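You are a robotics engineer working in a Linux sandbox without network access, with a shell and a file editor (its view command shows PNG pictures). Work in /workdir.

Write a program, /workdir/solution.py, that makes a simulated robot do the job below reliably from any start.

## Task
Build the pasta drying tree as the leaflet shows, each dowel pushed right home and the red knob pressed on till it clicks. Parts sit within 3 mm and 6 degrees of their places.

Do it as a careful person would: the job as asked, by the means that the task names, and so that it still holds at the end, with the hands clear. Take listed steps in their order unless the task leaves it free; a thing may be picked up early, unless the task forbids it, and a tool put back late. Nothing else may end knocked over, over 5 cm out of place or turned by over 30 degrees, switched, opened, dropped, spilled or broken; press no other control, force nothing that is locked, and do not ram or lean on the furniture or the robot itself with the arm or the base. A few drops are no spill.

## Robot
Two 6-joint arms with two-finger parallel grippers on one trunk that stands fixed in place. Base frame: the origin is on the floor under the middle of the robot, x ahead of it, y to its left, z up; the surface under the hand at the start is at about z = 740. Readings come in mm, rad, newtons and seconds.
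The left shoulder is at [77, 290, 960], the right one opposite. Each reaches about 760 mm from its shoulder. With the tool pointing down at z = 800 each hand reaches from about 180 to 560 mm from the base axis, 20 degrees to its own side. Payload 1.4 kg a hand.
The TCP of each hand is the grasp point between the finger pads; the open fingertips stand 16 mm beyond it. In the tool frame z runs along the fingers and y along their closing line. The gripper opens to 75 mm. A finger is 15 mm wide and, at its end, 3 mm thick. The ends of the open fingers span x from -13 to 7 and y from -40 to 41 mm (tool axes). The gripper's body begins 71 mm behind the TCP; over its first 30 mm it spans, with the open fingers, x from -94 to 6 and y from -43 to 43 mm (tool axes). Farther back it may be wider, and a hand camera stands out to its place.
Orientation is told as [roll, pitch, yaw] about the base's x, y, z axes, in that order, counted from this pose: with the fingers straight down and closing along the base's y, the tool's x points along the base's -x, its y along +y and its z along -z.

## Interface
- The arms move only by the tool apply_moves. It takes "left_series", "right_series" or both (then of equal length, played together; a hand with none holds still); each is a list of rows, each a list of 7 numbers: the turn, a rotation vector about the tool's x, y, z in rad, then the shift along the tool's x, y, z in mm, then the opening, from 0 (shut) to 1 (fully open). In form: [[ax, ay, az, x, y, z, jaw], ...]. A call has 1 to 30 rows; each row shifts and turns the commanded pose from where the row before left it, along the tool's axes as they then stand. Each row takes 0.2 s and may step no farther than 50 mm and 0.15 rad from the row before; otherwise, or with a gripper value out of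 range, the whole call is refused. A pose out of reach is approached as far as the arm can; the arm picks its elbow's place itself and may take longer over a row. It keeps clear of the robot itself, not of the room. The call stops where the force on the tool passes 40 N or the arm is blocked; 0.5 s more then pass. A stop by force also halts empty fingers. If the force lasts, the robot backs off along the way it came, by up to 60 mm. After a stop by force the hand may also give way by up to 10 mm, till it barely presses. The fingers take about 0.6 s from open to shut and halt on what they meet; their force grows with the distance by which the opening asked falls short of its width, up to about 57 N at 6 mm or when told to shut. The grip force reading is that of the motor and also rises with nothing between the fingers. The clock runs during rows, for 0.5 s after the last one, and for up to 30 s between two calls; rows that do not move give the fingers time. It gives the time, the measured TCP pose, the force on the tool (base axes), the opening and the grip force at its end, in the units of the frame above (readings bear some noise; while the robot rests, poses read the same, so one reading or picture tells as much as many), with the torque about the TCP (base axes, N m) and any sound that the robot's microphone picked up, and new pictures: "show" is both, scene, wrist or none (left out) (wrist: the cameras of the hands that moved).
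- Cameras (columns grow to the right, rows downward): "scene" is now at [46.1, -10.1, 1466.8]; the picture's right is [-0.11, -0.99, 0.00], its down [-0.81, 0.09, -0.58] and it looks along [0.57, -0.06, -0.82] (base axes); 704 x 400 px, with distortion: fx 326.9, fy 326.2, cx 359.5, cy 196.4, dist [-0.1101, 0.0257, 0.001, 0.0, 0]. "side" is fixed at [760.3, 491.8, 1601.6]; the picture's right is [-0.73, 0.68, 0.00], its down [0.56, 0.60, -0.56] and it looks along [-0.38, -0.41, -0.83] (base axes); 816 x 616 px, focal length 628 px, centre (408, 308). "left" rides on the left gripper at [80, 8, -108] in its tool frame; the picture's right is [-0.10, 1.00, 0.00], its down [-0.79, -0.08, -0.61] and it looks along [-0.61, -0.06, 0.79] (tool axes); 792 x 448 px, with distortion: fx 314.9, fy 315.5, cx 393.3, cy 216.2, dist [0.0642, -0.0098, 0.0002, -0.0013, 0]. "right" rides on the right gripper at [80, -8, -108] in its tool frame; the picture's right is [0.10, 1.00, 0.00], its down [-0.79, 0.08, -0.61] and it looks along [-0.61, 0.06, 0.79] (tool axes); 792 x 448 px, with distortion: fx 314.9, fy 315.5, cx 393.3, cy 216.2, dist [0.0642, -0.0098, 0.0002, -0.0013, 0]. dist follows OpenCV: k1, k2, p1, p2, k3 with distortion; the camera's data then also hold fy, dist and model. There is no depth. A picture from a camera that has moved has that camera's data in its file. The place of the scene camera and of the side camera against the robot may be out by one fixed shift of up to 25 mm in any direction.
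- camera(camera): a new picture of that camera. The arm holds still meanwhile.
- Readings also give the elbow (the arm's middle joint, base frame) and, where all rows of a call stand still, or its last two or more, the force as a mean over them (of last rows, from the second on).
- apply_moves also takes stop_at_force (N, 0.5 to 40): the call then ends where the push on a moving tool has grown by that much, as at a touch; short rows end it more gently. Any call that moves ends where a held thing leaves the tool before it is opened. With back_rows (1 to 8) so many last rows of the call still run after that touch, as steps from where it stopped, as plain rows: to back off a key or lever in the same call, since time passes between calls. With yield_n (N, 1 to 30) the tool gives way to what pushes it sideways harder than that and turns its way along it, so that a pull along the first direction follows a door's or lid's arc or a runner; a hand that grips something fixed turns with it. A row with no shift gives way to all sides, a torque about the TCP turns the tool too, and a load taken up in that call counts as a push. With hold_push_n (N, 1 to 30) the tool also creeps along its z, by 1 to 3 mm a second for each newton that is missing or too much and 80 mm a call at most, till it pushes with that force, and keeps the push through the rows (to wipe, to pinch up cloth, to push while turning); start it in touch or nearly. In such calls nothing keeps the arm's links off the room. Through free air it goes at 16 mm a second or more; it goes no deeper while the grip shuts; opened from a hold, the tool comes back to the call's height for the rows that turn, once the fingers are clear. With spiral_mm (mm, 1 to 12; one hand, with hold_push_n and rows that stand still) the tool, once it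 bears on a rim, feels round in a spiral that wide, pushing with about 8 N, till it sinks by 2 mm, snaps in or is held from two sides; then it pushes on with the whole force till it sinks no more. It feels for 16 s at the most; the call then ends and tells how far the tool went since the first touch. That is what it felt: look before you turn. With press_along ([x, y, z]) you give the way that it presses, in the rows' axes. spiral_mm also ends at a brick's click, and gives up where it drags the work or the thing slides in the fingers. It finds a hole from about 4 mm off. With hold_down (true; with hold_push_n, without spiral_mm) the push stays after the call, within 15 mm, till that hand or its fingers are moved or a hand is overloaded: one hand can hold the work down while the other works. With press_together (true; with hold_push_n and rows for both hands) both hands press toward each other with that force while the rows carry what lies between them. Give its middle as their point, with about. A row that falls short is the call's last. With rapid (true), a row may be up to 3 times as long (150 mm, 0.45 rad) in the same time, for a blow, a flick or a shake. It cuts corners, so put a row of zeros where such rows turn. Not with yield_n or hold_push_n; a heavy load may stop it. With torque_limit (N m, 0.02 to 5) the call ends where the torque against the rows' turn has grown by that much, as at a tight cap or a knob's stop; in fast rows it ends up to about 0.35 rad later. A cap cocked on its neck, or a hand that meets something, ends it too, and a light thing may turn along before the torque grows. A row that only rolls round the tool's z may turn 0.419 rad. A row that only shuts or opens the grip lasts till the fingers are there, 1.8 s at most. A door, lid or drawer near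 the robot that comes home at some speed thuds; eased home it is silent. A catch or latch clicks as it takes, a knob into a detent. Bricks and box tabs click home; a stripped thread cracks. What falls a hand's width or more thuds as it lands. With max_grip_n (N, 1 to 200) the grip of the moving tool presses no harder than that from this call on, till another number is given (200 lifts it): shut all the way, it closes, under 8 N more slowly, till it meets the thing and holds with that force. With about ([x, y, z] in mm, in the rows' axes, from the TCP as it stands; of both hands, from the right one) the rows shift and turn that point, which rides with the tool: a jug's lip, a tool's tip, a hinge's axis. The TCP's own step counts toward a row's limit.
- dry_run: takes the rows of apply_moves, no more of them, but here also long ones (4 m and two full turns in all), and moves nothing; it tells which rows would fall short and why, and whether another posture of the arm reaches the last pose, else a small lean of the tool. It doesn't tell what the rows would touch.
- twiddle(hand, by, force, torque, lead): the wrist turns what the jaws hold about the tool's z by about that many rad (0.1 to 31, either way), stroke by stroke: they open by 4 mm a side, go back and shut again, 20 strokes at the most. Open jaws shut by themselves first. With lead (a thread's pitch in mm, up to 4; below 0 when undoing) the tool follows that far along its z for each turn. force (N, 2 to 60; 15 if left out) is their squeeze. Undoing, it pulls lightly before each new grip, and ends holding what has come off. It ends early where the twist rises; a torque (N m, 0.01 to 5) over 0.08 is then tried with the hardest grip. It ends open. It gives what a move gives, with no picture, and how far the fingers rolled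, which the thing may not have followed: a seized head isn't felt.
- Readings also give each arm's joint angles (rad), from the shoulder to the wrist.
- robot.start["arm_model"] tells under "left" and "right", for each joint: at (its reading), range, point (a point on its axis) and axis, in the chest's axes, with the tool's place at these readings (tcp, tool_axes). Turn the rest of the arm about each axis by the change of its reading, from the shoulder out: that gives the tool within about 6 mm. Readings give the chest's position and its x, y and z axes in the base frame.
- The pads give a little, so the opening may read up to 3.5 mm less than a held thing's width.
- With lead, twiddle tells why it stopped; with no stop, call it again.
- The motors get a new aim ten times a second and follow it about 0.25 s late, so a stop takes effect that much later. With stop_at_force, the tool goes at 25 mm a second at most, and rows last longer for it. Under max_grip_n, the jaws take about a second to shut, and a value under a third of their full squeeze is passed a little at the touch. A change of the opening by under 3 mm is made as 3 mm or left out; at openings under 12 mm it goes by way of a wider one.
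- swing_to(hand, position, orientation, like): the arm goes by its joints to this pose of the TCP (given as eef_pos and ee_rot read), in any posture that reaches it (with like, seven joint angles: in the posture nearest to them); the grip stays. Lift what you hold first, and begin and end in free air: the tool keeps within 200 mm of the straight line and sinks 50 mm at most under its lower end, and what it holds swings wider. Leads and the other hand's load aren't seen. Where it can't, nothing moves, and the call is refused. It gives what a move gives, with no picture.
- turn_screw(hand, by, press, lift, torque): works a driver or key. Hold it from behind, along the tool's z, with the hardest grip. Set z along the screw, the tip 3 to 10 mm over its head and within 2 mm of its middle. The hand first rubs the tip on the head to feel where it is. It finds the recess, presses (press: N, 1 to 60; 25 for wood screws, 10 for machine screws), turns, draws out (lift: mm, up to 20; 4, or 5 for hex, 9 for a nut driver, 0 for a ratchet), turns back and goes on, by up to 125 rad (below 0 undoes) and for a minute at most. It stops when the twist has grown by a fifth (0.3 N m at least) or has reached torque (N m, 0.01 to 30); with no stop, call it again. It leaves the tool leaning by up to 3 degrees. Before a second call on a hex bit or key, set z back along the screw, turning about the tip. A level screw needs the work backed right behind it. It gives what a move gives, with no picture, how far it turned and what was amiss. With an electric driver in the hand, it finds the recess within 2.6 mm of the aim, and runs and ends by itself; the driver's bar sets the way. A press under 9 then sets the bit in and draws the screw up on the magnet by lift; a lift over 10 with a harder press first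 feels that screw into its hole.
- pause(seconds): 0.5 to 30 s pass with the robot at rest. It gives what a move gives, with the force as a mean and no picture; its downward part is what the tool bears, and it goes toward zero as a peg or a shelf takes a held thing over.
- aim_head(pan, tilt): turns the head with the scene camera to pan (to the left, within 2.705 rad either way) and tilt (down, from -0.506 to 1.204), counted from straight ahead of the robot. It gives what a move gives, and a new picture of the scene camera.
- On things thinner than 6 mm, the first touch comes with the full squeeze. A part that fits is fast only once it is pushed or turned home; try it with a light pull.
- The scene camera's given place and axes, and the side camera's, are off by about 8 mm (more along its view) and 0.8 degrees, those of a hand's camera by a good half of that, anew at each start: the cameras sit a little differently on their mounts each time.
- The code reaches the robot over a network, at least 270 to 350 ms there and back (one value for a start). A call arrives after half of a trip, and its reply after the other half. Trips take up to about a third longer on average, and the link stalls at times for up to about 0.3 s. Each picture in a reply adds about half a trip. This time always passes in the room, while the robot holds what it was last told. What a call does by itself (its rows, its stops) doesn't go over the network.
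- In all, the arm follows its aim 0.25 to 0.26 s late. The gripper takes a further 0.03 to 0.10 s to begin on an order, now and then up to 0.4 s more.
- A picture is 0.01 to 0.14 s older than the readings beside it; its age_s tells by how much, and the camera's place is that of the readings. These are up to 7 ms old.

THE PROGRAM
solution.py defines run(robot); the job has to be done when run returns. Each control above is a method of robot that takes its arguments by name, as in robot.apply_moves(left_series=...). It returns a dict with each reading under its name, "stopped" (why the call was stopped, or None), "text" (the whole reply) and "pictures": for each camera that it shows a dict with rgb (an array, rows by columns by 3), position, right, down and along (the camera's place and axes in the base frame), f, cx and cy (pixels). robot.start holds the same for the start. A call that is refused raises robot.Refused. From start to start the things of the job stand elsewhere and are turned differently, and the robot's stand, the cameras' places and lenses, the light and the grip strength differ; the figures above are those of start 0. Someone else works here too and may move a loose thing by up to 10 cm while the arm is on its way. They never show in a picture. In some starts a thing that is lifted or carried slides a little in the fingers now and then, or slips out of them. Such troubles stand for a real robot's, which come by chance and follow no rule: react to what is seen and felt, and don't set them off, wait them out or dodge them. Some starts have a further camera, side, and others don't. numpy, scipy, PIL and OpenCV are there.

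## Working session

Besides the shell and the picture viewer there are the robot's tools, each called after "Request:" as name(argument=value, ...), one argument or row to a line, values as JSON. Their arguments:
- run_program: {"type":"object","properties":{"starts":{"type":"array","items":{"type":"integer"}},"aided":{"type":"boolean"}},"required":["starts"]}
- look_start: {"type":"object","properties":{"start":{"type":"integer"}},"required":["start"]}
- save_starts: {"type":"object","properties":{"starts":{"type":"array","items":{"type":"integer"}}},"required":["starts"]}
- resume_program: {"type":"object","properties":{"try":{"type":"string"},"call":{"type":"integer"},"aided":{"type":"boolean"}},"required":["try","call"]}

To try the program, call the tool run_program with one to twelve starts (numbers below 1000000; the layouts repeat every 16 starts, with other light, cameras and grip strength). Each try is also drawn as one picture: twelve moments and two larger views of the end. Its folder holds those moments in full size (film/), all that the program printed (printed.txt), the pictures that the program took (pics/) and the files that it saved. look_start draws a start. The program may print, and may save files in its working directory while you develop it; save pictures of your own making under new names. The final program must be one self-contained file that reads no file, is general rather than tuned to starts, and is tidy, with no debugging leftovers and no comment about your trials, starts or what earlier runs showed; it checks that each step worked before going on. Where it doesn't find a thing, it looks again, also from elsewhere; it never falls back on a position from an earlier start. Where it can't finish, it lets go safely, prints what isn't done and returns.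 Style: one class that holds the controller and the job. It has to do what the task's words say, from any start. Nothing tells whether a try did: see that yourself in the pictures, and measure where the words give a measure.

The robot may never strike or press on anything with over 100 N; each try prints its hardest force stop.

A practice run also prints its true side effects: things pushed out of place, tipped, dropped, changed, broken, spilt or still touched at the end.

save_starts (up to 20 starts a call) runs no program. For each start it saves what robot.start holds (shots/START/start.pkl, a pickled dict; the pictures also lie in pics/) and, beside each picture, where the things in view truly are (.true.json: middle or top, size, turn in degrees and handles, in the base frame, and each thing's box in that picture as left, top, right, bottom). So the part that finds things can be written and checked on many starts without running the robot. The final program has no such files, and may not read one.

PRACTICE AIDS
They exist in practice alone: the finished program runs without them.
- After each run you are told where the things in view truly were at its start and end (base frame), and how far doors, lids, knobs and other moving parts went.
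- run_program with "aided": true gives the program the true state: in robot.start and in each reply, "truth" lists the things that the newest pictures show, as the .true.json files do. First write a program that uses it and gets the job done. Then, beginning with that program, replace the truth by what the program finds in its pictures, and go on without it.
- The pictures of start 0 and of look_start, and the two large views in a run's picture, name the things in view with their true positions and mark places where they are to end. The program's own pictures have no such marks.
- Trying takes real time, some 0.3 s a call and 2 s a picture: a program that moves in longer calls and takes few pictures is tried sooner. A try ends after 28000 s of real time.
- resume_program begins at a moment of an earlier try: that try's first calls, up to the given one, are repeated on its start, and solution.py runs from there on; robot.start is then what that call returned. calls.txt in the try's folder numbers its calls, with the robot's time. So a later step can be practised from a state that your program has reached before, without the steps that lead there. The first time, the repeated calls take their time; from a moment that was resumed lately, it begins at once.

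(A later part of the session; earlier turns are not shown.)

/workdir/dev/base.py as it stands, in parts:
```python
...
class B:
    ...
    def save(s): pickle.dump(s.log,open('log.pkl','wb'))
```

View /tmp/m.png

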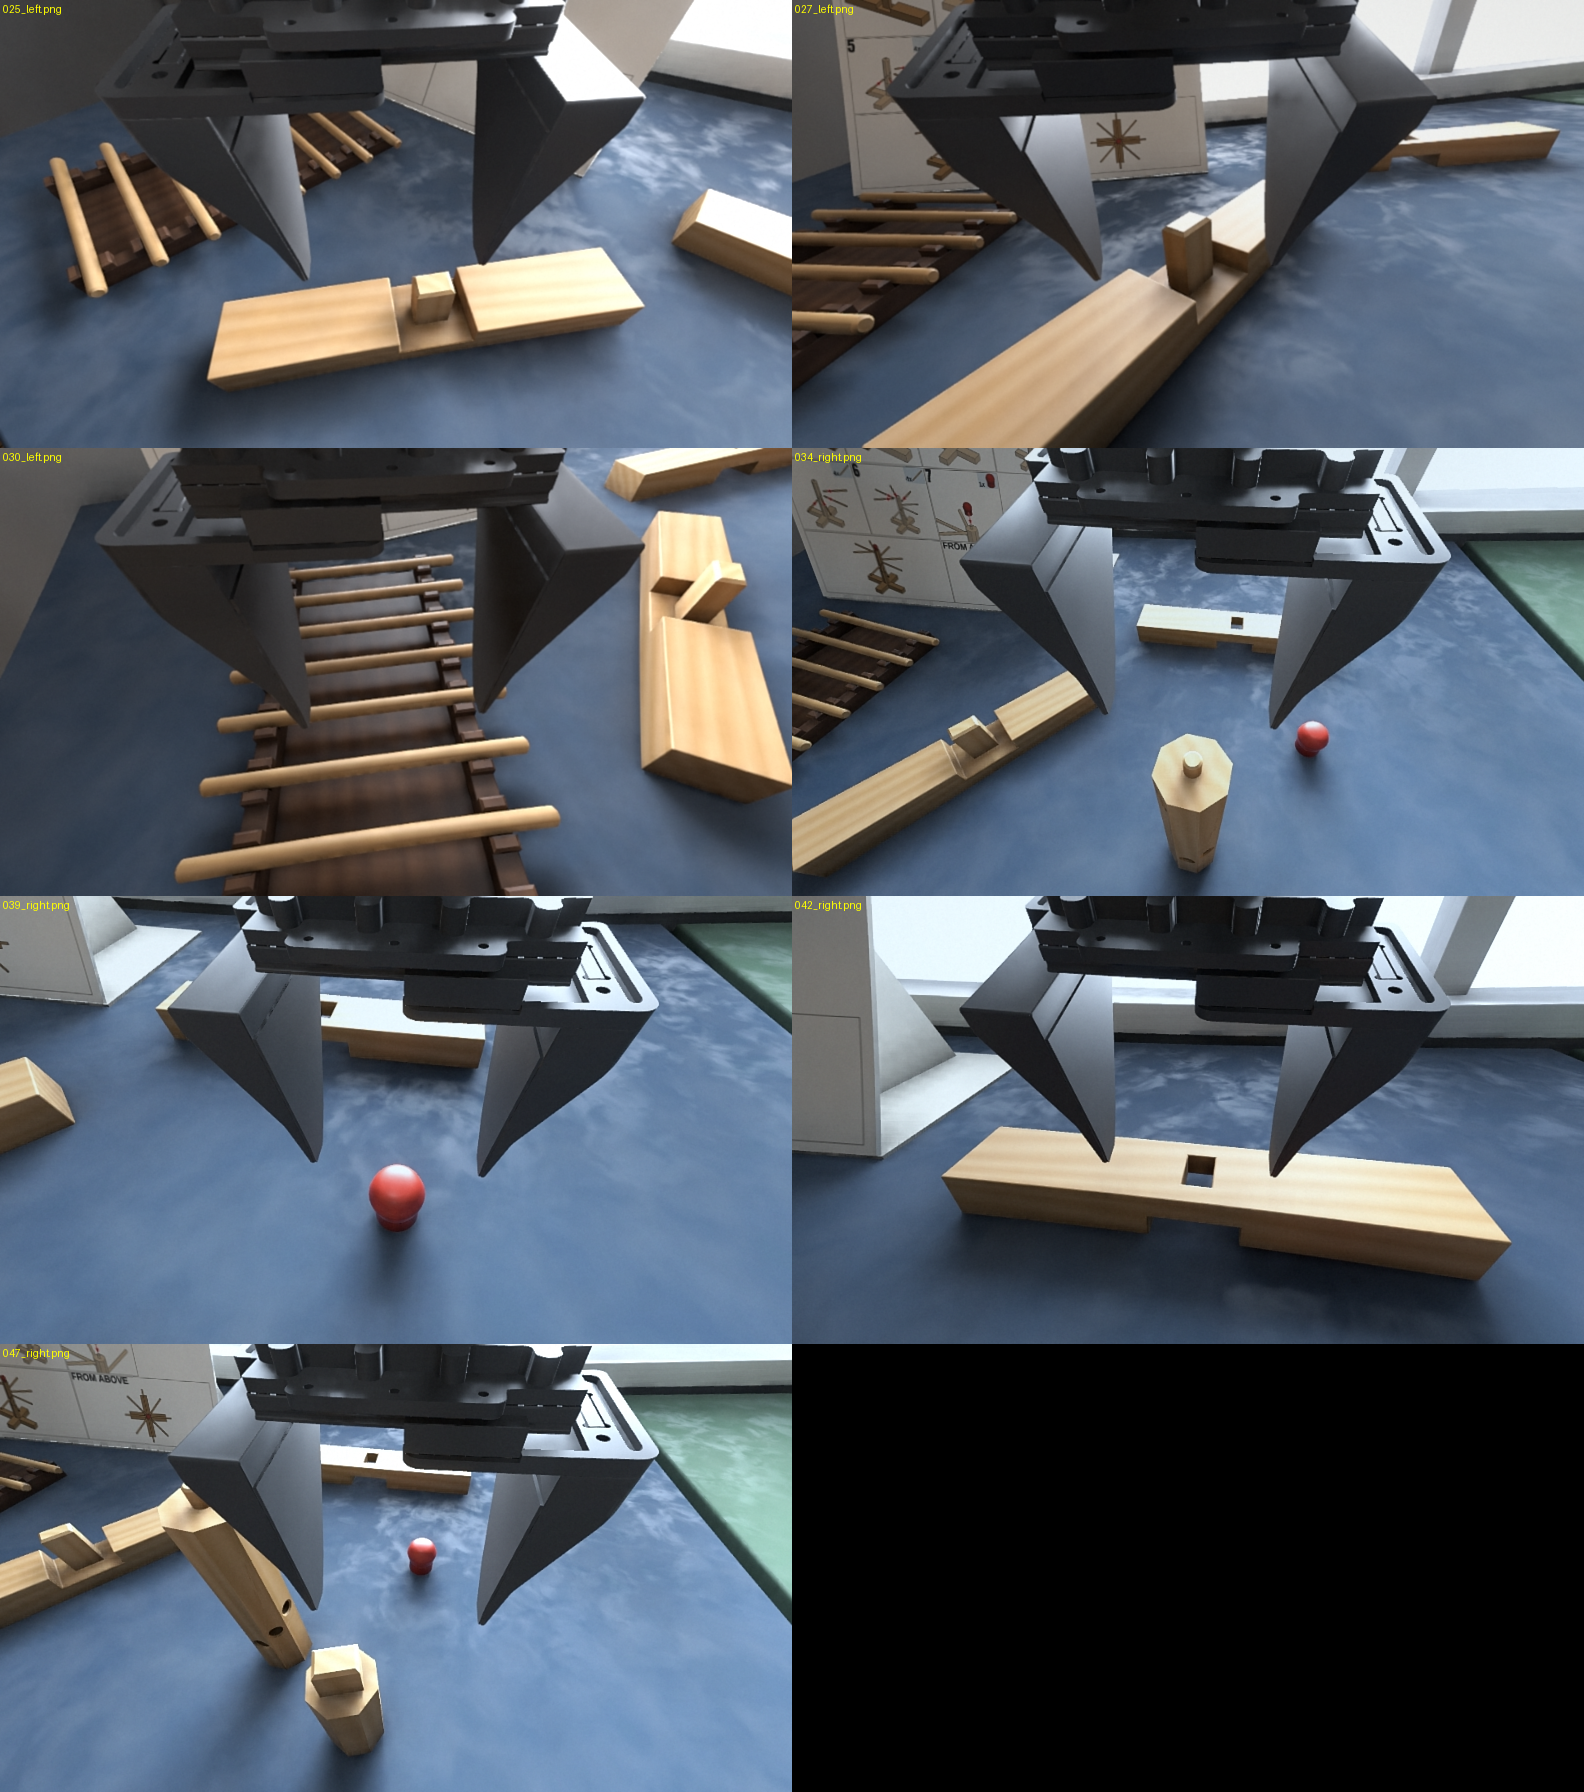

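```bash
cd /workdir; cat > dev/kin.py <<'E'
import numpy as np, pickle
from scipy.spatial.transform import Rotation as Rot
R0=np.diag([-1.,1,-1])
np.set_printoptions(precision=2,suppress=True,linewidth=200)
def rpy(r,p,y): return Rot.from_euler('xyz',[r,p,y]).as_matrix()@R0
def rod(v):
    import cv2
    return cv2.Rodrigues(np.asarray(v,float))[0]
J=[0,1,3,4,5,6]
class Arm:
    def __init__(s,m,chest=(0,0,959.9)):
        s.at=np.array(m['at'])[J]; s.lim=np.array(m['range'])[J]; s.pt=np.array(m['point'])[J]+chest; s.ax=np.array(m['axis'])[J]
        s.ax/=np.linalg.norm(s.ax,axis=1)[:,None]
        s.tcp=np.array(m['tcp'])+chest; s.R=Rot.from_matrix(np.array(m['tool_axes']).T).as_matrix()
    def fk(s,q):
        R=np.eye(3);t=np.zeros(3);P=[];A=[]
        for i in range(6):
            P.append(R@s.pt[i]+t);A.append(R@s.ax[i])
            r=rod(s.ax[i]*(q[i]-s.at[i]))
            t=t+R@(s.pt[i]-r@s.pt[i]);R=R@r
        p=R@s.tcp+t;P=np.array(P);A=np.array(A)
        return p,R@s.R,np.vstack([np.cross(A,p-P).T,A.T]),P
    def ik(s,p,R,q=None,lim=True):
        q=s.at.copy() if q is None else q.copy()
        W=np.array([1,1,1,200,200,200.])
        for k in range(60):
            a,b,Jm,P=s.fk(q)
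            e=np.r_[p-a,Rot.from_matrix(R@b.T).as_rotvec()]*W
            if np.linalg.norm(e)<0.05: break
            Jw=Jm*W[:,None]
            d=np.linalg.solve(Jw.T@Jw+25*np.eye(6),Jw.T@e)
            q=q+d*min(1,0.3/np.abs(d).max())
            if lim: q=np.clip(q,s.lim[:,0],s.lim[:,1])
        return q,np.linalg.norm(e),np.minimum(q-s.lim[:,0],s.lim[:,1]-q).min()
st=pickle.load(open('/workdir/shots/0/start.pkl','rb'))
ARM={h:Arm(st['arm_model'][h]) for h in('left','right')}
E
cat > /tmp/a.py <<'E'
import sys; sys.path.insert(0,'/workdir/dev')
from kin import *
log=pickle.load(open('/workdir/runs/005_start12/log.pkl','rb'))
for r in log[:40:4]:
    if 'left_eef_pos' in r:
        h='left'
        p,R,_,_=ARM[h].fk(np.array(r[h+'_joint angles'])[J])
        print(p-r[h+'_eef_pos'],np.degrees(Rot.from_matrix(R@rpy(*r[h+'_ee_rot']).T).as_rotvec()),r[h+'_joint angles'])
A=ARM['right']
print('radial plane: rows z, cols r; min forward pitch (deg) needed / max')
for z in (760,800,850,900,950,1000,1030,1060,1100):
    out=[]
    for r in range(150,720,50):
        ok=[]
        for pit in range(-30,100,10):
            q,e,m=A.ik(np.array([60+r,-300,z]),rpy(0,-np.radians(pit),0))
            if e<0.5 and m>0.05 and q[2]>0.35: ok.append(pit)
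        out.append(f'{min(ok):3d}/{max(ok):3d}' if ok else '   -   ')
    print(z,' '.join(out))
print('    ',' '.join(f'{r:7d}' for r in range(150,720,50)))
E
python3 /tmp/a.py
```

```text
[ 0.28 -0.1   0.15] [ 0.06 -0.04  0.08] [-0.23, 1.059, 0.0, 0.283, 1.152, 1.44, -0.188]
[ 0.13 -0.47  0.33] [-0.02 -0.04 -0.14] [0.093, 1.056, 0.0, 0.363, 1.031, 1.628, 0.073]
[-0.21 -0.33  0.03] [ 0.   -0.04 -0.07] [0.201, 0.787, 0.0, 1.187, 0.496, 1.698, 0.152]
[ 0.14  0.18 -0.25] [-0.02  0.03  0.06] [-0.255, 0.798, 0.0, 1.117, 0.529, 1.407, -0.195]
[-0.29  0.01 -0.78] [0.03 0.07 0.07] [0.182, 0.651, 0.0, 1.632, 0.154, 1.689, 0.136]
[ 0.07  0.51 -0.49] [-0.05  0.01  0.11] [-0.234, 0.283, 0.0, 1.625, 1.239, 1.569, -0.473]
radial plane: rows z, cols r; min forward pitch (deg) needed / max
760 -30/ 20 -30/ 30 -30/ 40 -30/ 50 -20/ 60 -20/ 60   0/ 70  10/ 70  20/ 80  30/ 90  40/ 90  60/ 90
800 -30/ 20 -30/ 30 -30/ 40 -30/ 50 -20/ 60 -10/ 70   0/ 70  10/ 80  20/ 80  30/ 90  40/ 90  60/ 90
850 -30/ 40 -30/ 40 -30/ 50 -30/ 60 -20/ 70 -10/ 70   0/ 80  10/ 80  20/ 90  30/ 90  50/ 90  60/ 90
900 -30/ 50 -30/ 60 -20/ 60 -20/ 60 -10/ 80   0/ 80  10/ 80  20/ 90  30/ 90  40/ 90  50/ 90  60/ 90
950 -20/ 50 -20/ 60 -10/ 70 -10/ 70   0/ 80   0/ 90  10/ 90  20/ 90  30/ 90  40/ 90  50/ 90  70/ 90
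1000   0/ 60   0/ 70   0/ 80   0/ 80  10/ 90  10/ 90  20/ 90  30/ 90  40/ 90  50/ 90  60/ 90  70/ 90
1030  10/ 60  10/ 70  10/ 90  10/ 90  10/ 90  20/ 90  20/ 90  30/ 90  40/ 90  50/ 90  60/ 90  70/ 90
1060  20/ 70  20/ 80  10/ 90  20/ 90  20/ 90  20/ 90  30/ 90  40/ 90  40/ 90  50/ 90  60/ 90  80/ 90
1100  30/ 80  30/ 90  20/ 90  20/ 90  30/ 90  30/ 90  30/ 90  40/ 90  50/ 90  60/ 90  70/ 90  80/ 90
         150     200     250     300     350     400     450     500     550     600     650     700
```

```bash
cd /workdir; cat > /tmp/a.py <<'E'
import sys; sys.path.insert(0,'/workdir/dev')
from kin import *
from PIL import Image
for s in (0,1,2,3):
    st=pickle.load(open(f'/workdir/shots/{s}/start.pkl','rb'))
    for h in('left','right'):
        p=st['pictures'][h]; R=rpy(*st[h+'_ee_rot'])
        print(s,h,R.T@(p['position']-st[h+'_eef_pos']),R.T@p['along'],R.T@p['right'],p['f'],p['cx'],p['cy'],p['dist'],p['rgb'].shape)
W=Image.new('RGB',(600*3,280*4))
for s in range(12):
    W.paste(Image.open(f'shots/{s}/pics/000_left.png').crop((110,140,710,420)),(600*(s%3),280*(s//3)))
W.save('/tmp/m.png')
E
python3 /tmp/a.py
```

```text
0 left [  79.22    8.88 -108.76] [-0.61 -0.06  0.79] [-0.1  1.   0. ] 314.9 393.3 216.2 [ 0.06 -0.01  0.   -0.    0.  ] (448, 792, 3)
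0 right [  79.61   -8.28 -108.45] [-0.61  0.06  0.79] [0.1 1.  0. ] 314.9 393.3 216.2 [ 0.06 -0.01  0.   -0.    0.  ] (448, 792, 3)
1 left [  81.44    7.77 -108.92] [-0.61 -0.06  0.79] [-0.1  1.  -0. ] 314.9 393.3 216.2 [ 0.06 -0.01  0.   -0.    0.  ] (448, 792, 3)
1 right [  79.8    -7.04 -108.45] [-0.61  0.06  0.79] [0.1 1.  0. ] 314.9 393.3 216.2 [ 0.06 -0.01  0.   -0.    0.  ] (448, 792, 3)
2 left [  80.49    6.37 -108.48] [-0.61 -0.06  0.79] [-0.1  1.  -0. ] 314.9 393.3 216.2 [ 0.06 -0.01  0.   -0.    0.  ] (448, 792, 3)
2 right [  80.26   -7.46 -108.54] [-0.61  0.06  0.79] [ 0.1  1.  -0. ] 314.9 393.3 216.2 [ 0.06 -0.01  0.   -0.    0.  ] (448, 792, 3)
3 left [  78.61    7.59 -108.54] [-0.61 -0.06  0.79] [-0.1  1.   0. ] 314.9 393.3 216.2 [ 0.06 -0.01  0.   -0.    0.  ] (448, 792, 3)
3 right [  80.17   -8.   -108.33] [-0.61  0.06  0.79] [ 0.09  1.   -0.  ] 314.9 393.3 216.2 [ 0.06 -0.01  0.   -0.    0.  ] (448, 792, 3)
```

View /tmp/m.png

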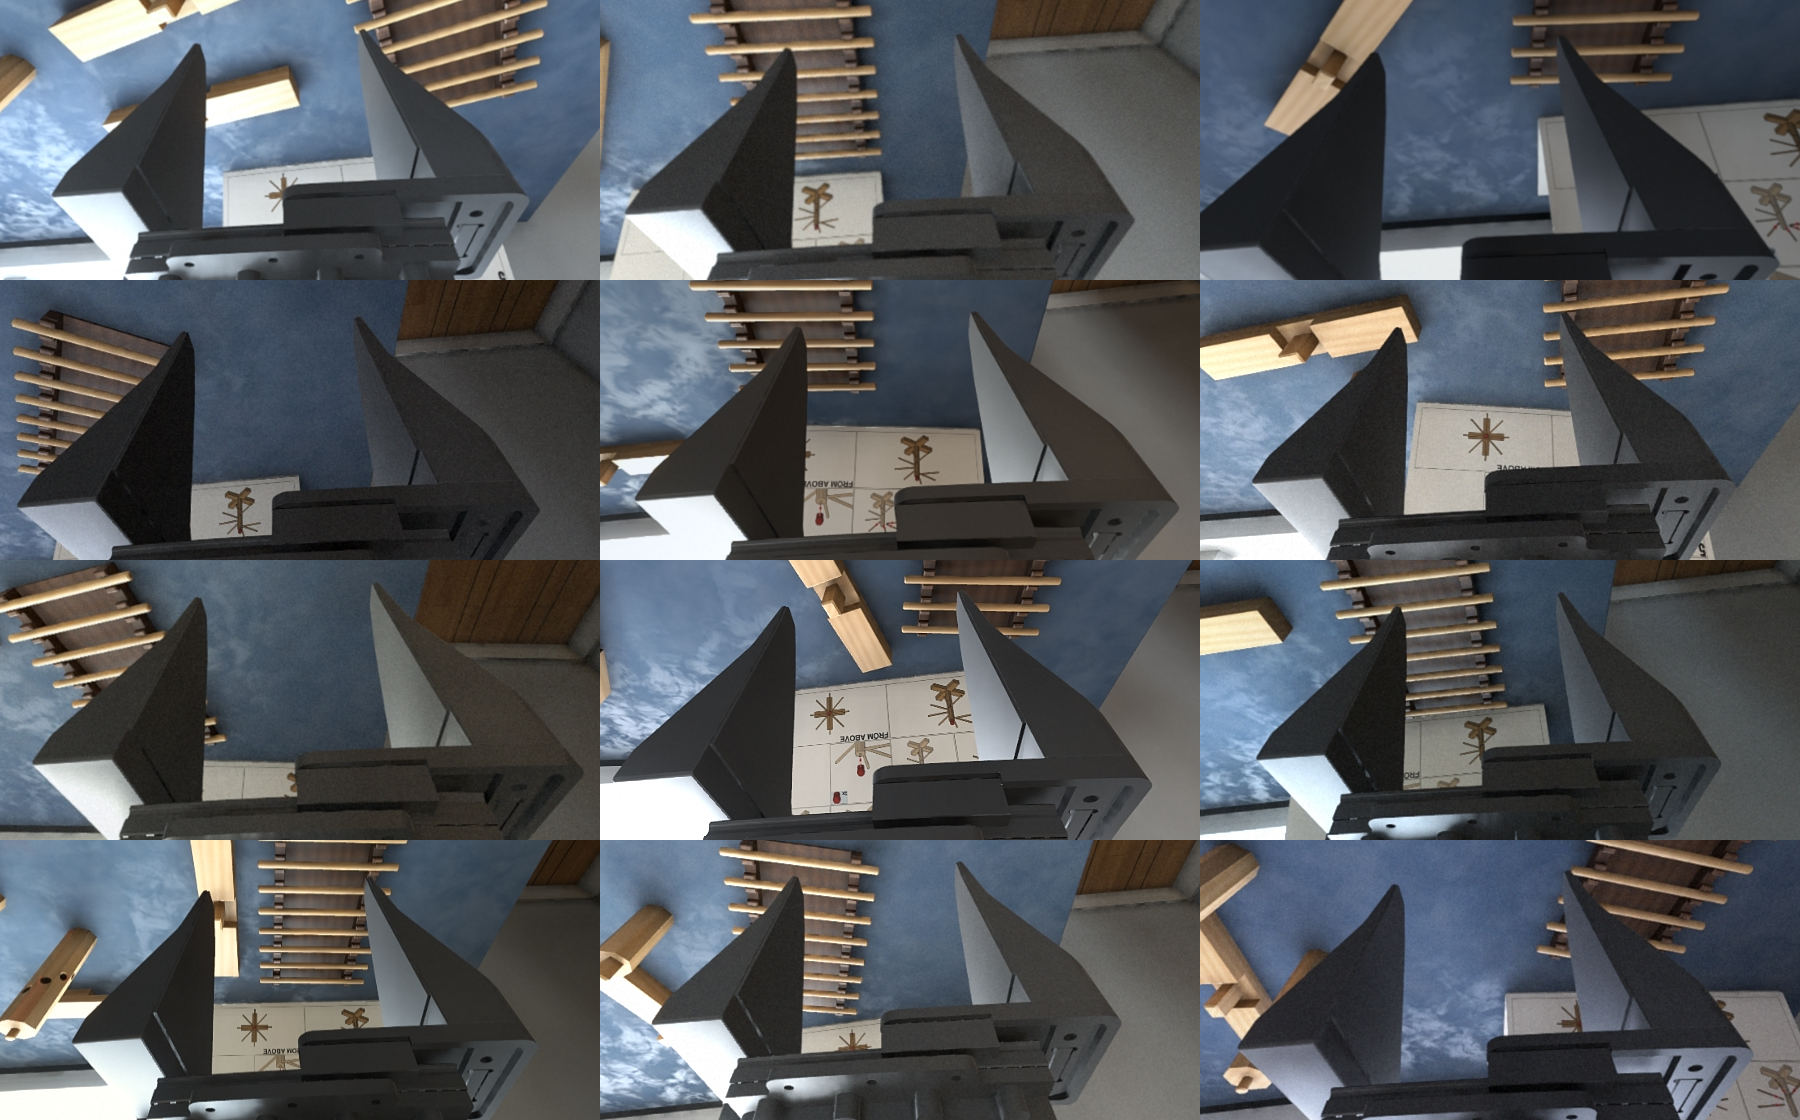

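```bash
cd /workdir; cat > dev/vis.py <<'E'
import numpy as np, cv2
from types import SimpleNamespace as Box
from scipy.spatial import ConvexHull
from scipy.spatial.transform import Rotation

def unit(v):
    v = np.asarray(v, float)
    return v / np.linalg.norm(v, axis=-1, keepdims=True)

def turn(vector):
    return cv2.Rodrigues(np.asarray(vector, float))[0]

def turn_of(matrix):
    return Rotation.from_matrix(matrix[:3, :3]).as_rotvec()

def frame(at=(0, 0, 0), axes=None):
    pose = np.eye(4)
    pose[:3, 3] = at
    if axes is not None:
        pose[:3, :3] = axes
    return pose

def inverse(pose):
    return frame(-pose[:3, :3].T @ pose[:3, 3], pose[:3, :3].T)

def carry(pose, points):
    return np.asarray(points, float) @ pose[:3, :3].T + pose[:3, 3]

def twist(six):
    return frame(six[:3], turn(six[3:]))

def twist_of(pose):
    return np.r_[pose[:3, 3], turn_of(pose)]

def flat(x, y, z, yaw):
    return frame((x, y, z), turn((0, 0, yaw)))

def slab(x0, x1, y0, y1, z0, z1):
    return np.array([(x, y, z) for x in (x0, x1) for y in (y0, y1) for z in (z0, z1)], float)

def peg(hx, hy, z0, z1, bevel):
    return np.vstack([slab(-hx, hx, -hy, hy, z0, z1 - bevel), slab(bevel - hx, hx - bevel, bevel - hy, hy - bevel, z1, z1)])

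def lathe(profile, sides, phase=0.0):
    a = phase + np.arange(sides) * 2 * np.pi / sides
    return np.vstack([np.c_[r * np.cos(a), r * np.sin(a), np.full(sides, z)] for r, z in profile])

def within(solids, points):
    return np.any([(points @ s[:, :3].T + s[:, 3]).max(1) < 0 for s in solids], 0)

def shape(pieces, step=3.0, rims=()):
    solids, rows = [], []
    for corners in pieces:
        corners = np.unique(np.round(corners, 6), axis=0)
        hull = ConvexHull(corners)
        solids.append(np.unique(np.round(hull.equations, 5), axis=0))
        for i, others in enumerate(hull.neighbors):
            for k, j in enumerate(others):
                n1, n2 = hull.equations[i, :3], hull.equations[j, :3]
                if j < i or n1 @ n2 > 0.9999:
                    continue
                a, b = corners[np.delete(hull.simplices[i], k)]
                count = max(1, round(np.linalg.norm(b - a) / step))
                rows += [np.r_[a + (b - a) * (m + 0.5) / count, unit(b - a), n1, n2, n1 @ n2 > 0.9] for m in range(count)]
    rows = np.array(rows)
    keep = np.ones(len(rows), bool)
    for near, far in ((slice(6, 9), slice(9, 12)), (slice(9, 12), slice(6, 9))):
        p, n1, n2 = rows[:, :3], rows[:, near].copy(), rows[:, far].copy()
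        along = unit(n2 - n1 * np.sum(n1 * n2, 1, keepdims=True))
        below, above = within(solids, p + 0.05 * along - 0.02 * n1), within(solids, p + 0.05 * along + 0.02 * n1)
        keep &= ~(below & ~above)
        rows[below & above, far] = n1[below & above]
    rows = rows[keep & ~within(solids, rows[:, :3] + 0.02 * (rows[:, 6:9] + rows[:, 9:12]))]
    rows = np.vstack([rows, *rims])
    return Box(solids=solids, pieces=pieces, points=rows[:, :3], tangents=rows[:, 3:6], n1=rows[:, 6:9], n2=rows[:, 9:12], smooth=rows[:, 12] > 0)

def view_of(picture):
    pose = frame(picture['position'], Rotation.from_matrix(np.c_[picture['right'], picture['down'], picture['along']]).as_matrix())
    image = cv2.GaussianBlur(np.asarray(picture['rgb'], np.float32), (0, 0), 0.7)
    return Box(image=image, pose=pose, focal=np.array([picture['f'], picture.get('fy', picture['f'])]),
               centre=np.array([picture['cx'], picture['cy']]) - 0.5, dist=np.asarray(picture.get('dist', np.zeros(5)), float))

def project(view, points):
    x, y = (points[:, :2] / np.maximum(points[:, 2:], 1e-3)).T
    k1, k2, p1, p2, k3 = view.dist
    r2 = np.minimum(x * x + y * y, 2.5)
    gain = 1 + r2 * (k1 + r2 * (k2 + r2 * k3))
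    return np.c_[x * gain + 2 * p1 * x * y + p2 * (r2 + 2 * x * x), y * gain + p1 * (r2 + 2 * y * y) + 2 * p2 * x * y] * view.focal + view.centre

def rays(view, pixels):
    flat = cv2.undistortPointsIter(((np.asarray(pixels, float) - view.centre) / view.focal).reshape(-1, 1, 2), np.eye(3), view.dist, None, None, (3, 20, 1e-7))
    return np.c_[flat.reshape(-1, 2), np.ones(len(flat))]

def hidden(points, eye, solids, margin=-0.05):
    out = np.zeros(len(points), bool)
    for s in solids:
        start = s[:, :3] @ eye + s[:, 3] - margin
        slope = (points - eye) @ s[:, :3].T
        t = -start / np.where(np.abs(slope) < 1e-9, 1e-9, slope)
        out |= np.where(slope < -1e-9, t, 0).max(1) < np.where(slope >= -1e-9, t, 1).min(1).clip(None, 1)
    return out

def outline(view, model, pose, blockers=()):
    """pose: model in camera; blockers: (model, pose in camera, margin)"""
    eye = inverse(pose)[:3, 3]
    sight = eye - model.points
    f1, f2 = np.sum(sight * model.n1, 1) > 0, np.sum(sight * model.n2, 1) > 0
    idx = np.flatnonzero(np.where(model.smooth, f1 ^ f2, f1 | f2))
    p = carry(pose, model.points[idx])
    uv = project(view, p)
    h, w = view.image.shape[:2]
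    ok = (p[:, 2] > 15) & (uv[:, 0] > 4) & (uv[:, 0] < w - 5) & (uv[:, 1] > 4) & (uv[:, 1] < h - 5)
    idx, p = idx[ok], p[ok]
    ok = ~hidden(model.points[idx], eye, model.solids)
    for other, place, margin in blockers:
        back = inverse(place)
        ok &= ~hidden(carry(back, p), back[:3, 3], other.solids, margin)
    idx, p = idx[ok], p[ok]
    uv = project(view, p)
    along = unit(project(view, p + 0.2 * model.tangents[idx] @ pose[:3, :3].T) - uv + 1e-9)
    normal = np.c_[-along[:, 1], along[:, 0]]
    out = project(view, p + 0.2 * (model.n1[idx] + model.n2[idx]) @ pose[:3, :3].T) - uv
    normal *= np.where(np.sum(out * normal, 1) < 0, -1, 1)[:, None]
    return Box(idx=idx, points=p, uv=uv, normal=normal, rim=(f1 ^ f2)[idx])

def edges(view, uv, normal, reach):
    """Candidates: offsets along the normal (N x 3), strengths (N x 3)."""
    s = np.arange(-reach - 1, reach + 1.01, 0.5)
    along = np.c_[normal[:, 1], -normal[:, 0]]
    line = 0
    for t in (-1.5, 0, 1.5):
        g = (uv[:, None] + s[None, :, None] * normal[:, None] + t * along[:, None]).astype(np.float32)
        line = line + cv2.remap(view.image, g[..., 0], g[..., 1], cv2.INTER_CUBIC, borderMode=cv2.BORDER_REPLICATE) / 3
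    slope = np.linalg.norm(line[:, 2:] - line[:, :-2], axis=2)
    a, b, c = slope[:, :-2], slope[:, 1:-1], slope[:, 2:]
    peak = np.where((b > a) & (b >= c), b, 0)
    best = np.argsort(-peak, 1)[:, :3]
    place = s[2:-2] + 0.25 * (a - c) / np.minimum(a - 2 * b + c, -1e-6)
    return np.take_along_axis(place, best, 1), np.take_along_axis(peak, best, 1)
E
cat > dev/fitlib.py <<'E'
import sys; sys.path.insert(0,'/workdir/dev')
from vis import *
import pickle, json
np.set_printoptions(precision=2,suppress=True,linewidth=200)
def models(d):
    g=Box(**d)
    foot=shape([slab(-140,-g.notch,-25,25,0,30),slab(g.notch,140,-25,25,0,30),slab(-g.notch,g.notch,-25,25,0,g.floor),peg(g.px,g.py,g.floor,g.ptop,g.pb)])
    cross=shape([slab(-25,25,-140,-g.notch2,0,30),slab(-25,25,g.notch2,140,0,30),slab(-25,25,-g.notch2,-g.hy,g.roof,30),slab(-25,25,g.hy,g.notch2,g.roof,30),slab(-25,-g.hx,-g.hy,g.hy,g.roof,30),slab(g.hx,25,-g.hy,g.hy,g.roof,30)])
    r=g.oct/np.cos(np.pi/8)
    plain=shape([lathe([(r,0),(r,g.h1)],8,np.pi/8),peg(g.tx,g.ty,g.h1,g.ttop,g.tb)])
    drilled=shape([lathe([(r,0),(r,g.h2)],8,np.pi/8),lathe([(g.sr,g.h2),(g.sr,g.stop-1),(g.sr-1,g.stop)],24)])
    return {'pegged foot bar':foot,'cross bar':cross,'plain post':plain,'drilled post':drilled}
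D=dict(notch=25.5,floor=15,px=12,py=8,ptop=56,pb=2,notch2=25.5,hx=12.5,hy=8.5,roof=15,oct=20,h1=99,tx=12,ty=8,ttop=121,tb=2,h2=165,sr=5,stop=177)
def truth_poses(truth):
    return {t['name']:flat(t['centre'][0],t['centre'][1],t['foot_top_z'][0],np.radians(t['yaw'])) for t in truth}
def draw(view,items,out=None,sc=2,crop=None,rot=True):
    im=cv2.resize(np.clip(view.image,0,255).astype(np.uint8),None,fx=sc,fy=sc,interpolation=cv2.INTER_CUBIC)
    for uv,col in items:
        for p in uv: cv2.circle(im,tuple(int(v) for v in np.round(((p+0.5)*sc-0.5)*16)),12,col,-1,cv2.LINE_AA,4)
    if crop is not None: im=im[max(0,int(crop[1]*sc)):int(crop[3]*sc),max(0,int(crop[0]*sc)):int(crop[2]*sc)]
    if rot: im=im[::-1,::-1]
    if out: cv2.imwrite(out,im[...,::-1])
    return im
E
cat > /tmp/a.py <<'E'
from fitlib import *
log=pickle.load(open('/workdir/runs/005_start12/log.pkl','rb'))
pics=[(c,p,r) for r in log for c,p in r.get('pictures',{}).items()]
M=models(D)
T=truth_poses(json.load(open('/workdir/shots/12/pics/000_side.true.json'))['things'])
ims=[]
for k in (9,10,12,14,15,11):
    c,p,r=pics[k]; v=view_of(p)
    it=[(outline(v,M[n],inverse(v.pose)@T[n]).uv,(255,0,255)) for n in M]
    ims.append(draw(v,it,sc=1))
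cv2.imwrite('/tmp/m.png',np.vstack([np.hstack(ims[i:i+2]) for i in (0,2,4)])[...,::-1])
E
cd dev; python3 /tmp/a.py 2>&1 || PYTHONPATH=/workdir/dev python3 /tmp/a.py
```

```text
Traceback (most recent call last):
  File "/tmp/a.py", line 1, in <module>
    from fitlib import *
ModuleNotFoundError: No module named 'fitlib'Traceback (most recent call last):
  File "/tmp/a.py", line 1, in <module>
    from fitlib import *
  File "/workdir/dev/fitlib.py", line 2, in <module>
    from vis import *
  File "/workdir/dev/vis.py", line 1, in <module>
    import numpy as np, cv2
ModuleNotFoundError: No module named 'cv2'
```

View /tmp/m.png

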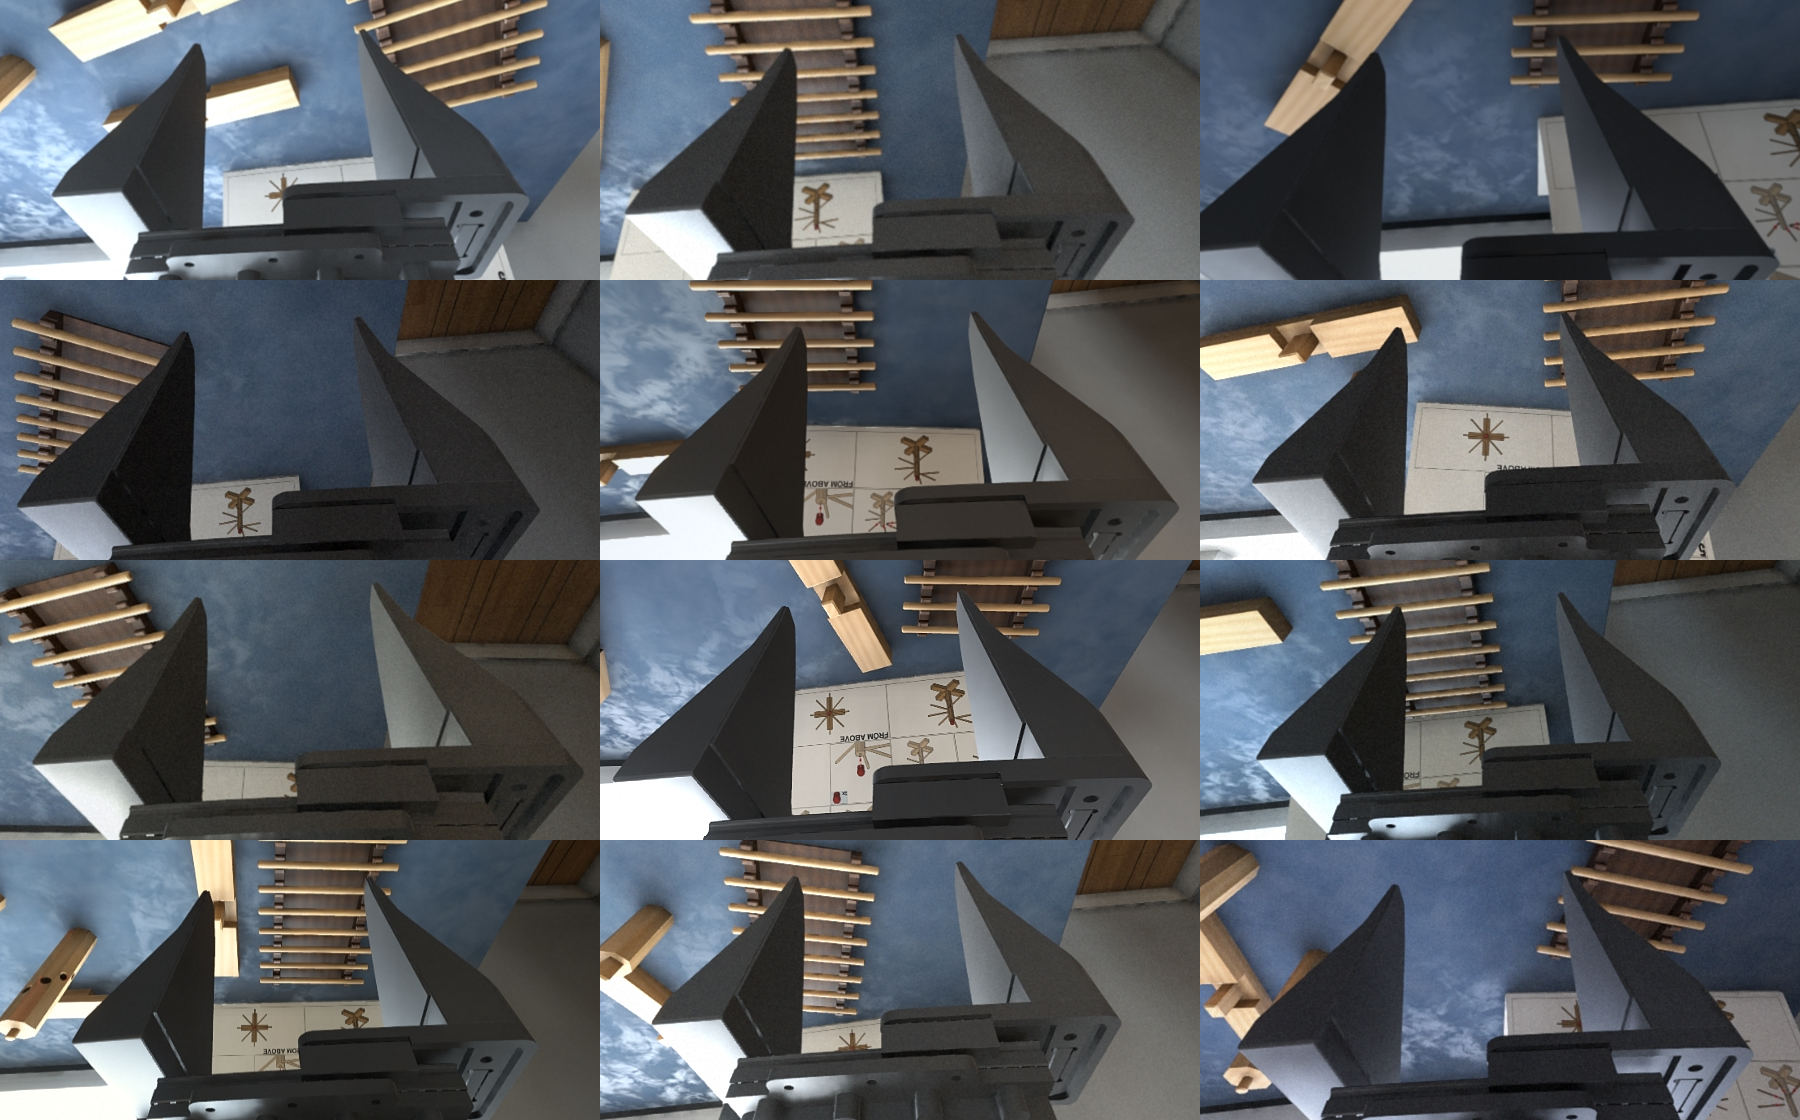

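```bash
cd /workdir/dev; cp /tmp/a.py t.py; python3 t.py && echo ok
```

```text
ok/workdir/dev/vis.py:8: RuntimeWarning: invalid value encountered in divide
  return v / np.linalg.norm(v, axis=-1, keepdims=True)
```

View /tmp/m.png

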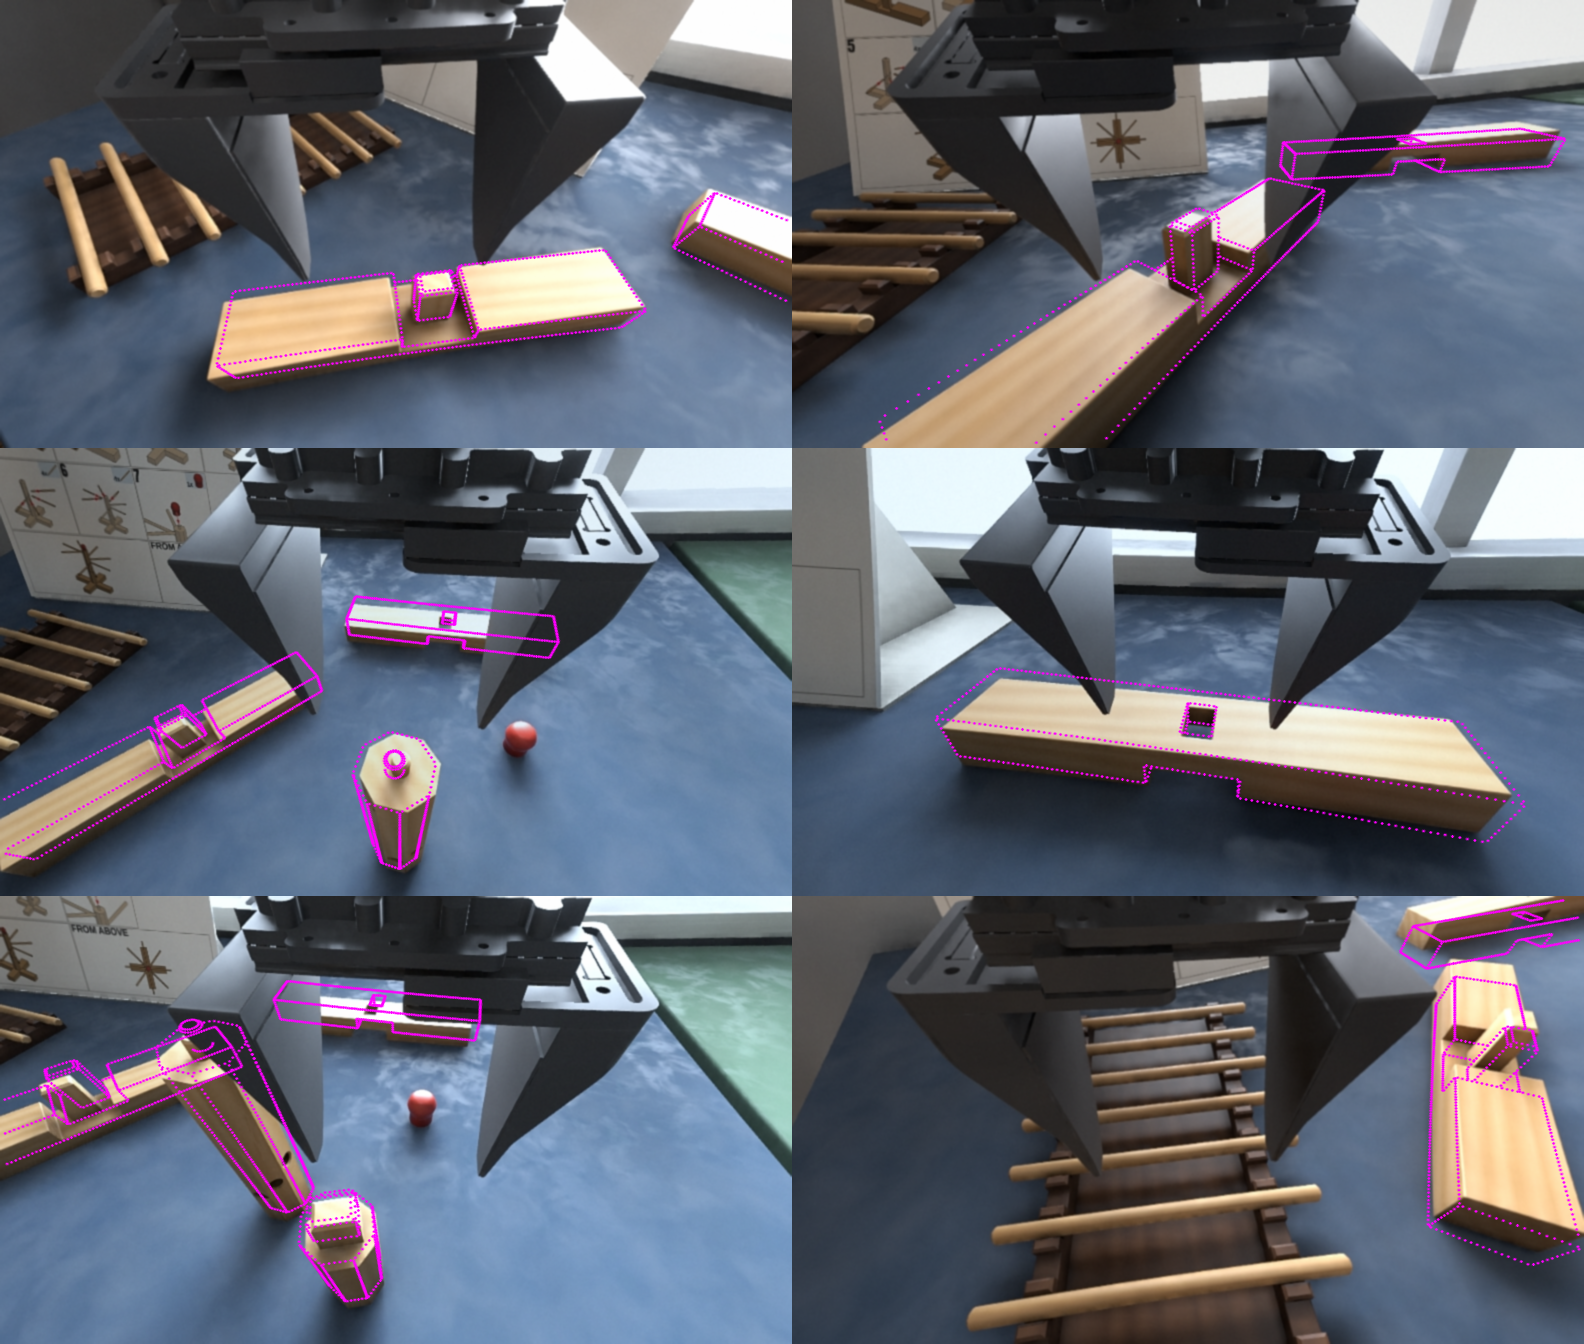

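```bash
cd /workdir; cat > dev/base.py <<'E'
import numpy as np, cv2, pickle, json
from scipy.spatial.transform import Rotation as Rot
R0=np.diag([-1.,1,-1])
np.set_printoptions(precision=2,suppress=True,linewidth=200)
def rpy(r,p,y): return Rot.from_euler('xyz',[r,p,y]).as_matrix()@R0
class B:
    def __init__(s,robot):
        s.r=robot; s.st=robot.start; s.jaw={'left':1.,'right':1.}; s.log=[dict(robot.start,tag='start')]
        s.cmd={h:s.pose(h) for h in s.jaw}; s.tag=''; s.f=open('notes.txt','w')
    def pose(s,h): return np.array(s.st[h+'_eef_pos'],float), rpy(*s.st[h+'_ee_rot'])
    def rec(s,res):
        s.st={**s.st,**res}; s.log.append(dict(s.st,pictures=res.get('pictures',{}),cmd=dict(s.cmd),tag=s.tag)); return res
    def rows(s,p0,Ra,p1,Rb,jaw,step=40,turn=0.13):
        rv=Rot.from_matrix(Ra.T@Rb).as_rotvec()
        n=int(max(1,np.ceil(np.linalg.norm(p1-p0)/step),np.ceil(np.linalg.norm(rv)/turn)))
        out=[];R=Ra
        for i in range(n):
            out.append(list(rv/n)+list(R.T@(p1-p0)/n)+[jaw]); R=R@Rot.from_rotvec(rv/n).as_matrix()
        return [[float(v) for v in r] for r in out]
    def go(s,h,p,R,show='none',step=40,rest=0,**k):
        p=np.array(p,float)
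        p0,Ra=s.cmd[h]; s.cmd[h]=(p,R)
        rows=s.rows(p0,Ra,p,R,s.jaw[h],step)+[[0]*6+[s.jaw[h]]]*rest
        while rows:
            s.rec(s.r.apply_moves(**{h+'_series':rows[:30]},show=show if len(rows)<=30 else 'none',**k)); rows=rows[30:]
        q,Q=s.pose(h)
        print(s.tag,h,p,'err',q-p,np.degrees(Rot.from_matrix(Q@R.T).as_rotvec()),s.st['stopped'],np.array(s.st[h+'_wrist_force']),np.array(s.st[h+'_moment']),'t',s.st['clock'],file=s.f,flush=True)
    def save(s): pickle.dump(s.log,open('log.pkl','wb'))
E
cat dev/base.py dev/kin.py | grep -v "^st=pickle\|^ARM=" > solution.py; cat >> solution.py <<'E'
def run(robot):
    b=B(robot); rng=np.random.default_rng(int(abs(robot.start['left_eef_pos'][0])*10))
    A={h:Arm(robot.start['arm_model'][h]) for h in('left','right')}
    park={'left':([200,480,1000],rpy(0,-0.2,0.9)),'right':([200,-480,1000],rpy(0,-0.2,-0.9))}
    for h in park: b.go(h,*park[h])
    for pan in (0.,):
        b.rec(robot.aim_head(pan=pan,tilt=1.0))
    T={t['name']:t for t in b.st['truth']}
    for h,sg in (('left',1),('right',-1)):
        n=0
        for k in range(3000):
            c=np.array(T[['pegged foot bar','cross bar'][rng.integers(2)]]['centre'])
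            p=np.array([rng.uniform(220,520),sg*rng.uniform(-150,400),rng.uniform(965,1030)])
            az=np.arctan2(p[1]-sg*300,p[0]-60)
            R=rpy(0,-rng.uniform(0,0.7),az+rng.uniform(-0.3,0.3))@Rot.from_rotvec([0,0,rng.uniform(-1.2,1.2)]).as_matrix()
            d=R.T@(c-p)-[80,0,-108]
            if not(0.2<-d[0]/d[2]<0.55 and abs(d[1]/d[2])<0.5): continue
            ok=True
            rv=Rot.from_matrix(b.cmd[h][1].T@R).as_rotvec()
            for f in (1,.75,.5,.25):
                q,e,m=A[h].ik(b.cmd[h][0]*(1-f)+p*f,b.cmd[h][1]@Rot.from_rotvec(rv*f).as_matrix())
                if e>0.5 or m<0.06 or q[2]<0.45: ok=False;break
            if not ok: continue
            b.jaw[h]=[1,0.66,0.5,0.16][n%4]
            b.tag='cal'; b.go(h,p,R,show='wrist',rest=2)
            n+=1
            if n>=12: break
        b.tag=''; b.jaw[h]=1
        b.go(h,[300,sg*250,990],rpy(0,-0.2,0))
        b.go(h,*park[h])
    b.save()
E
```

```text
(no output)
```

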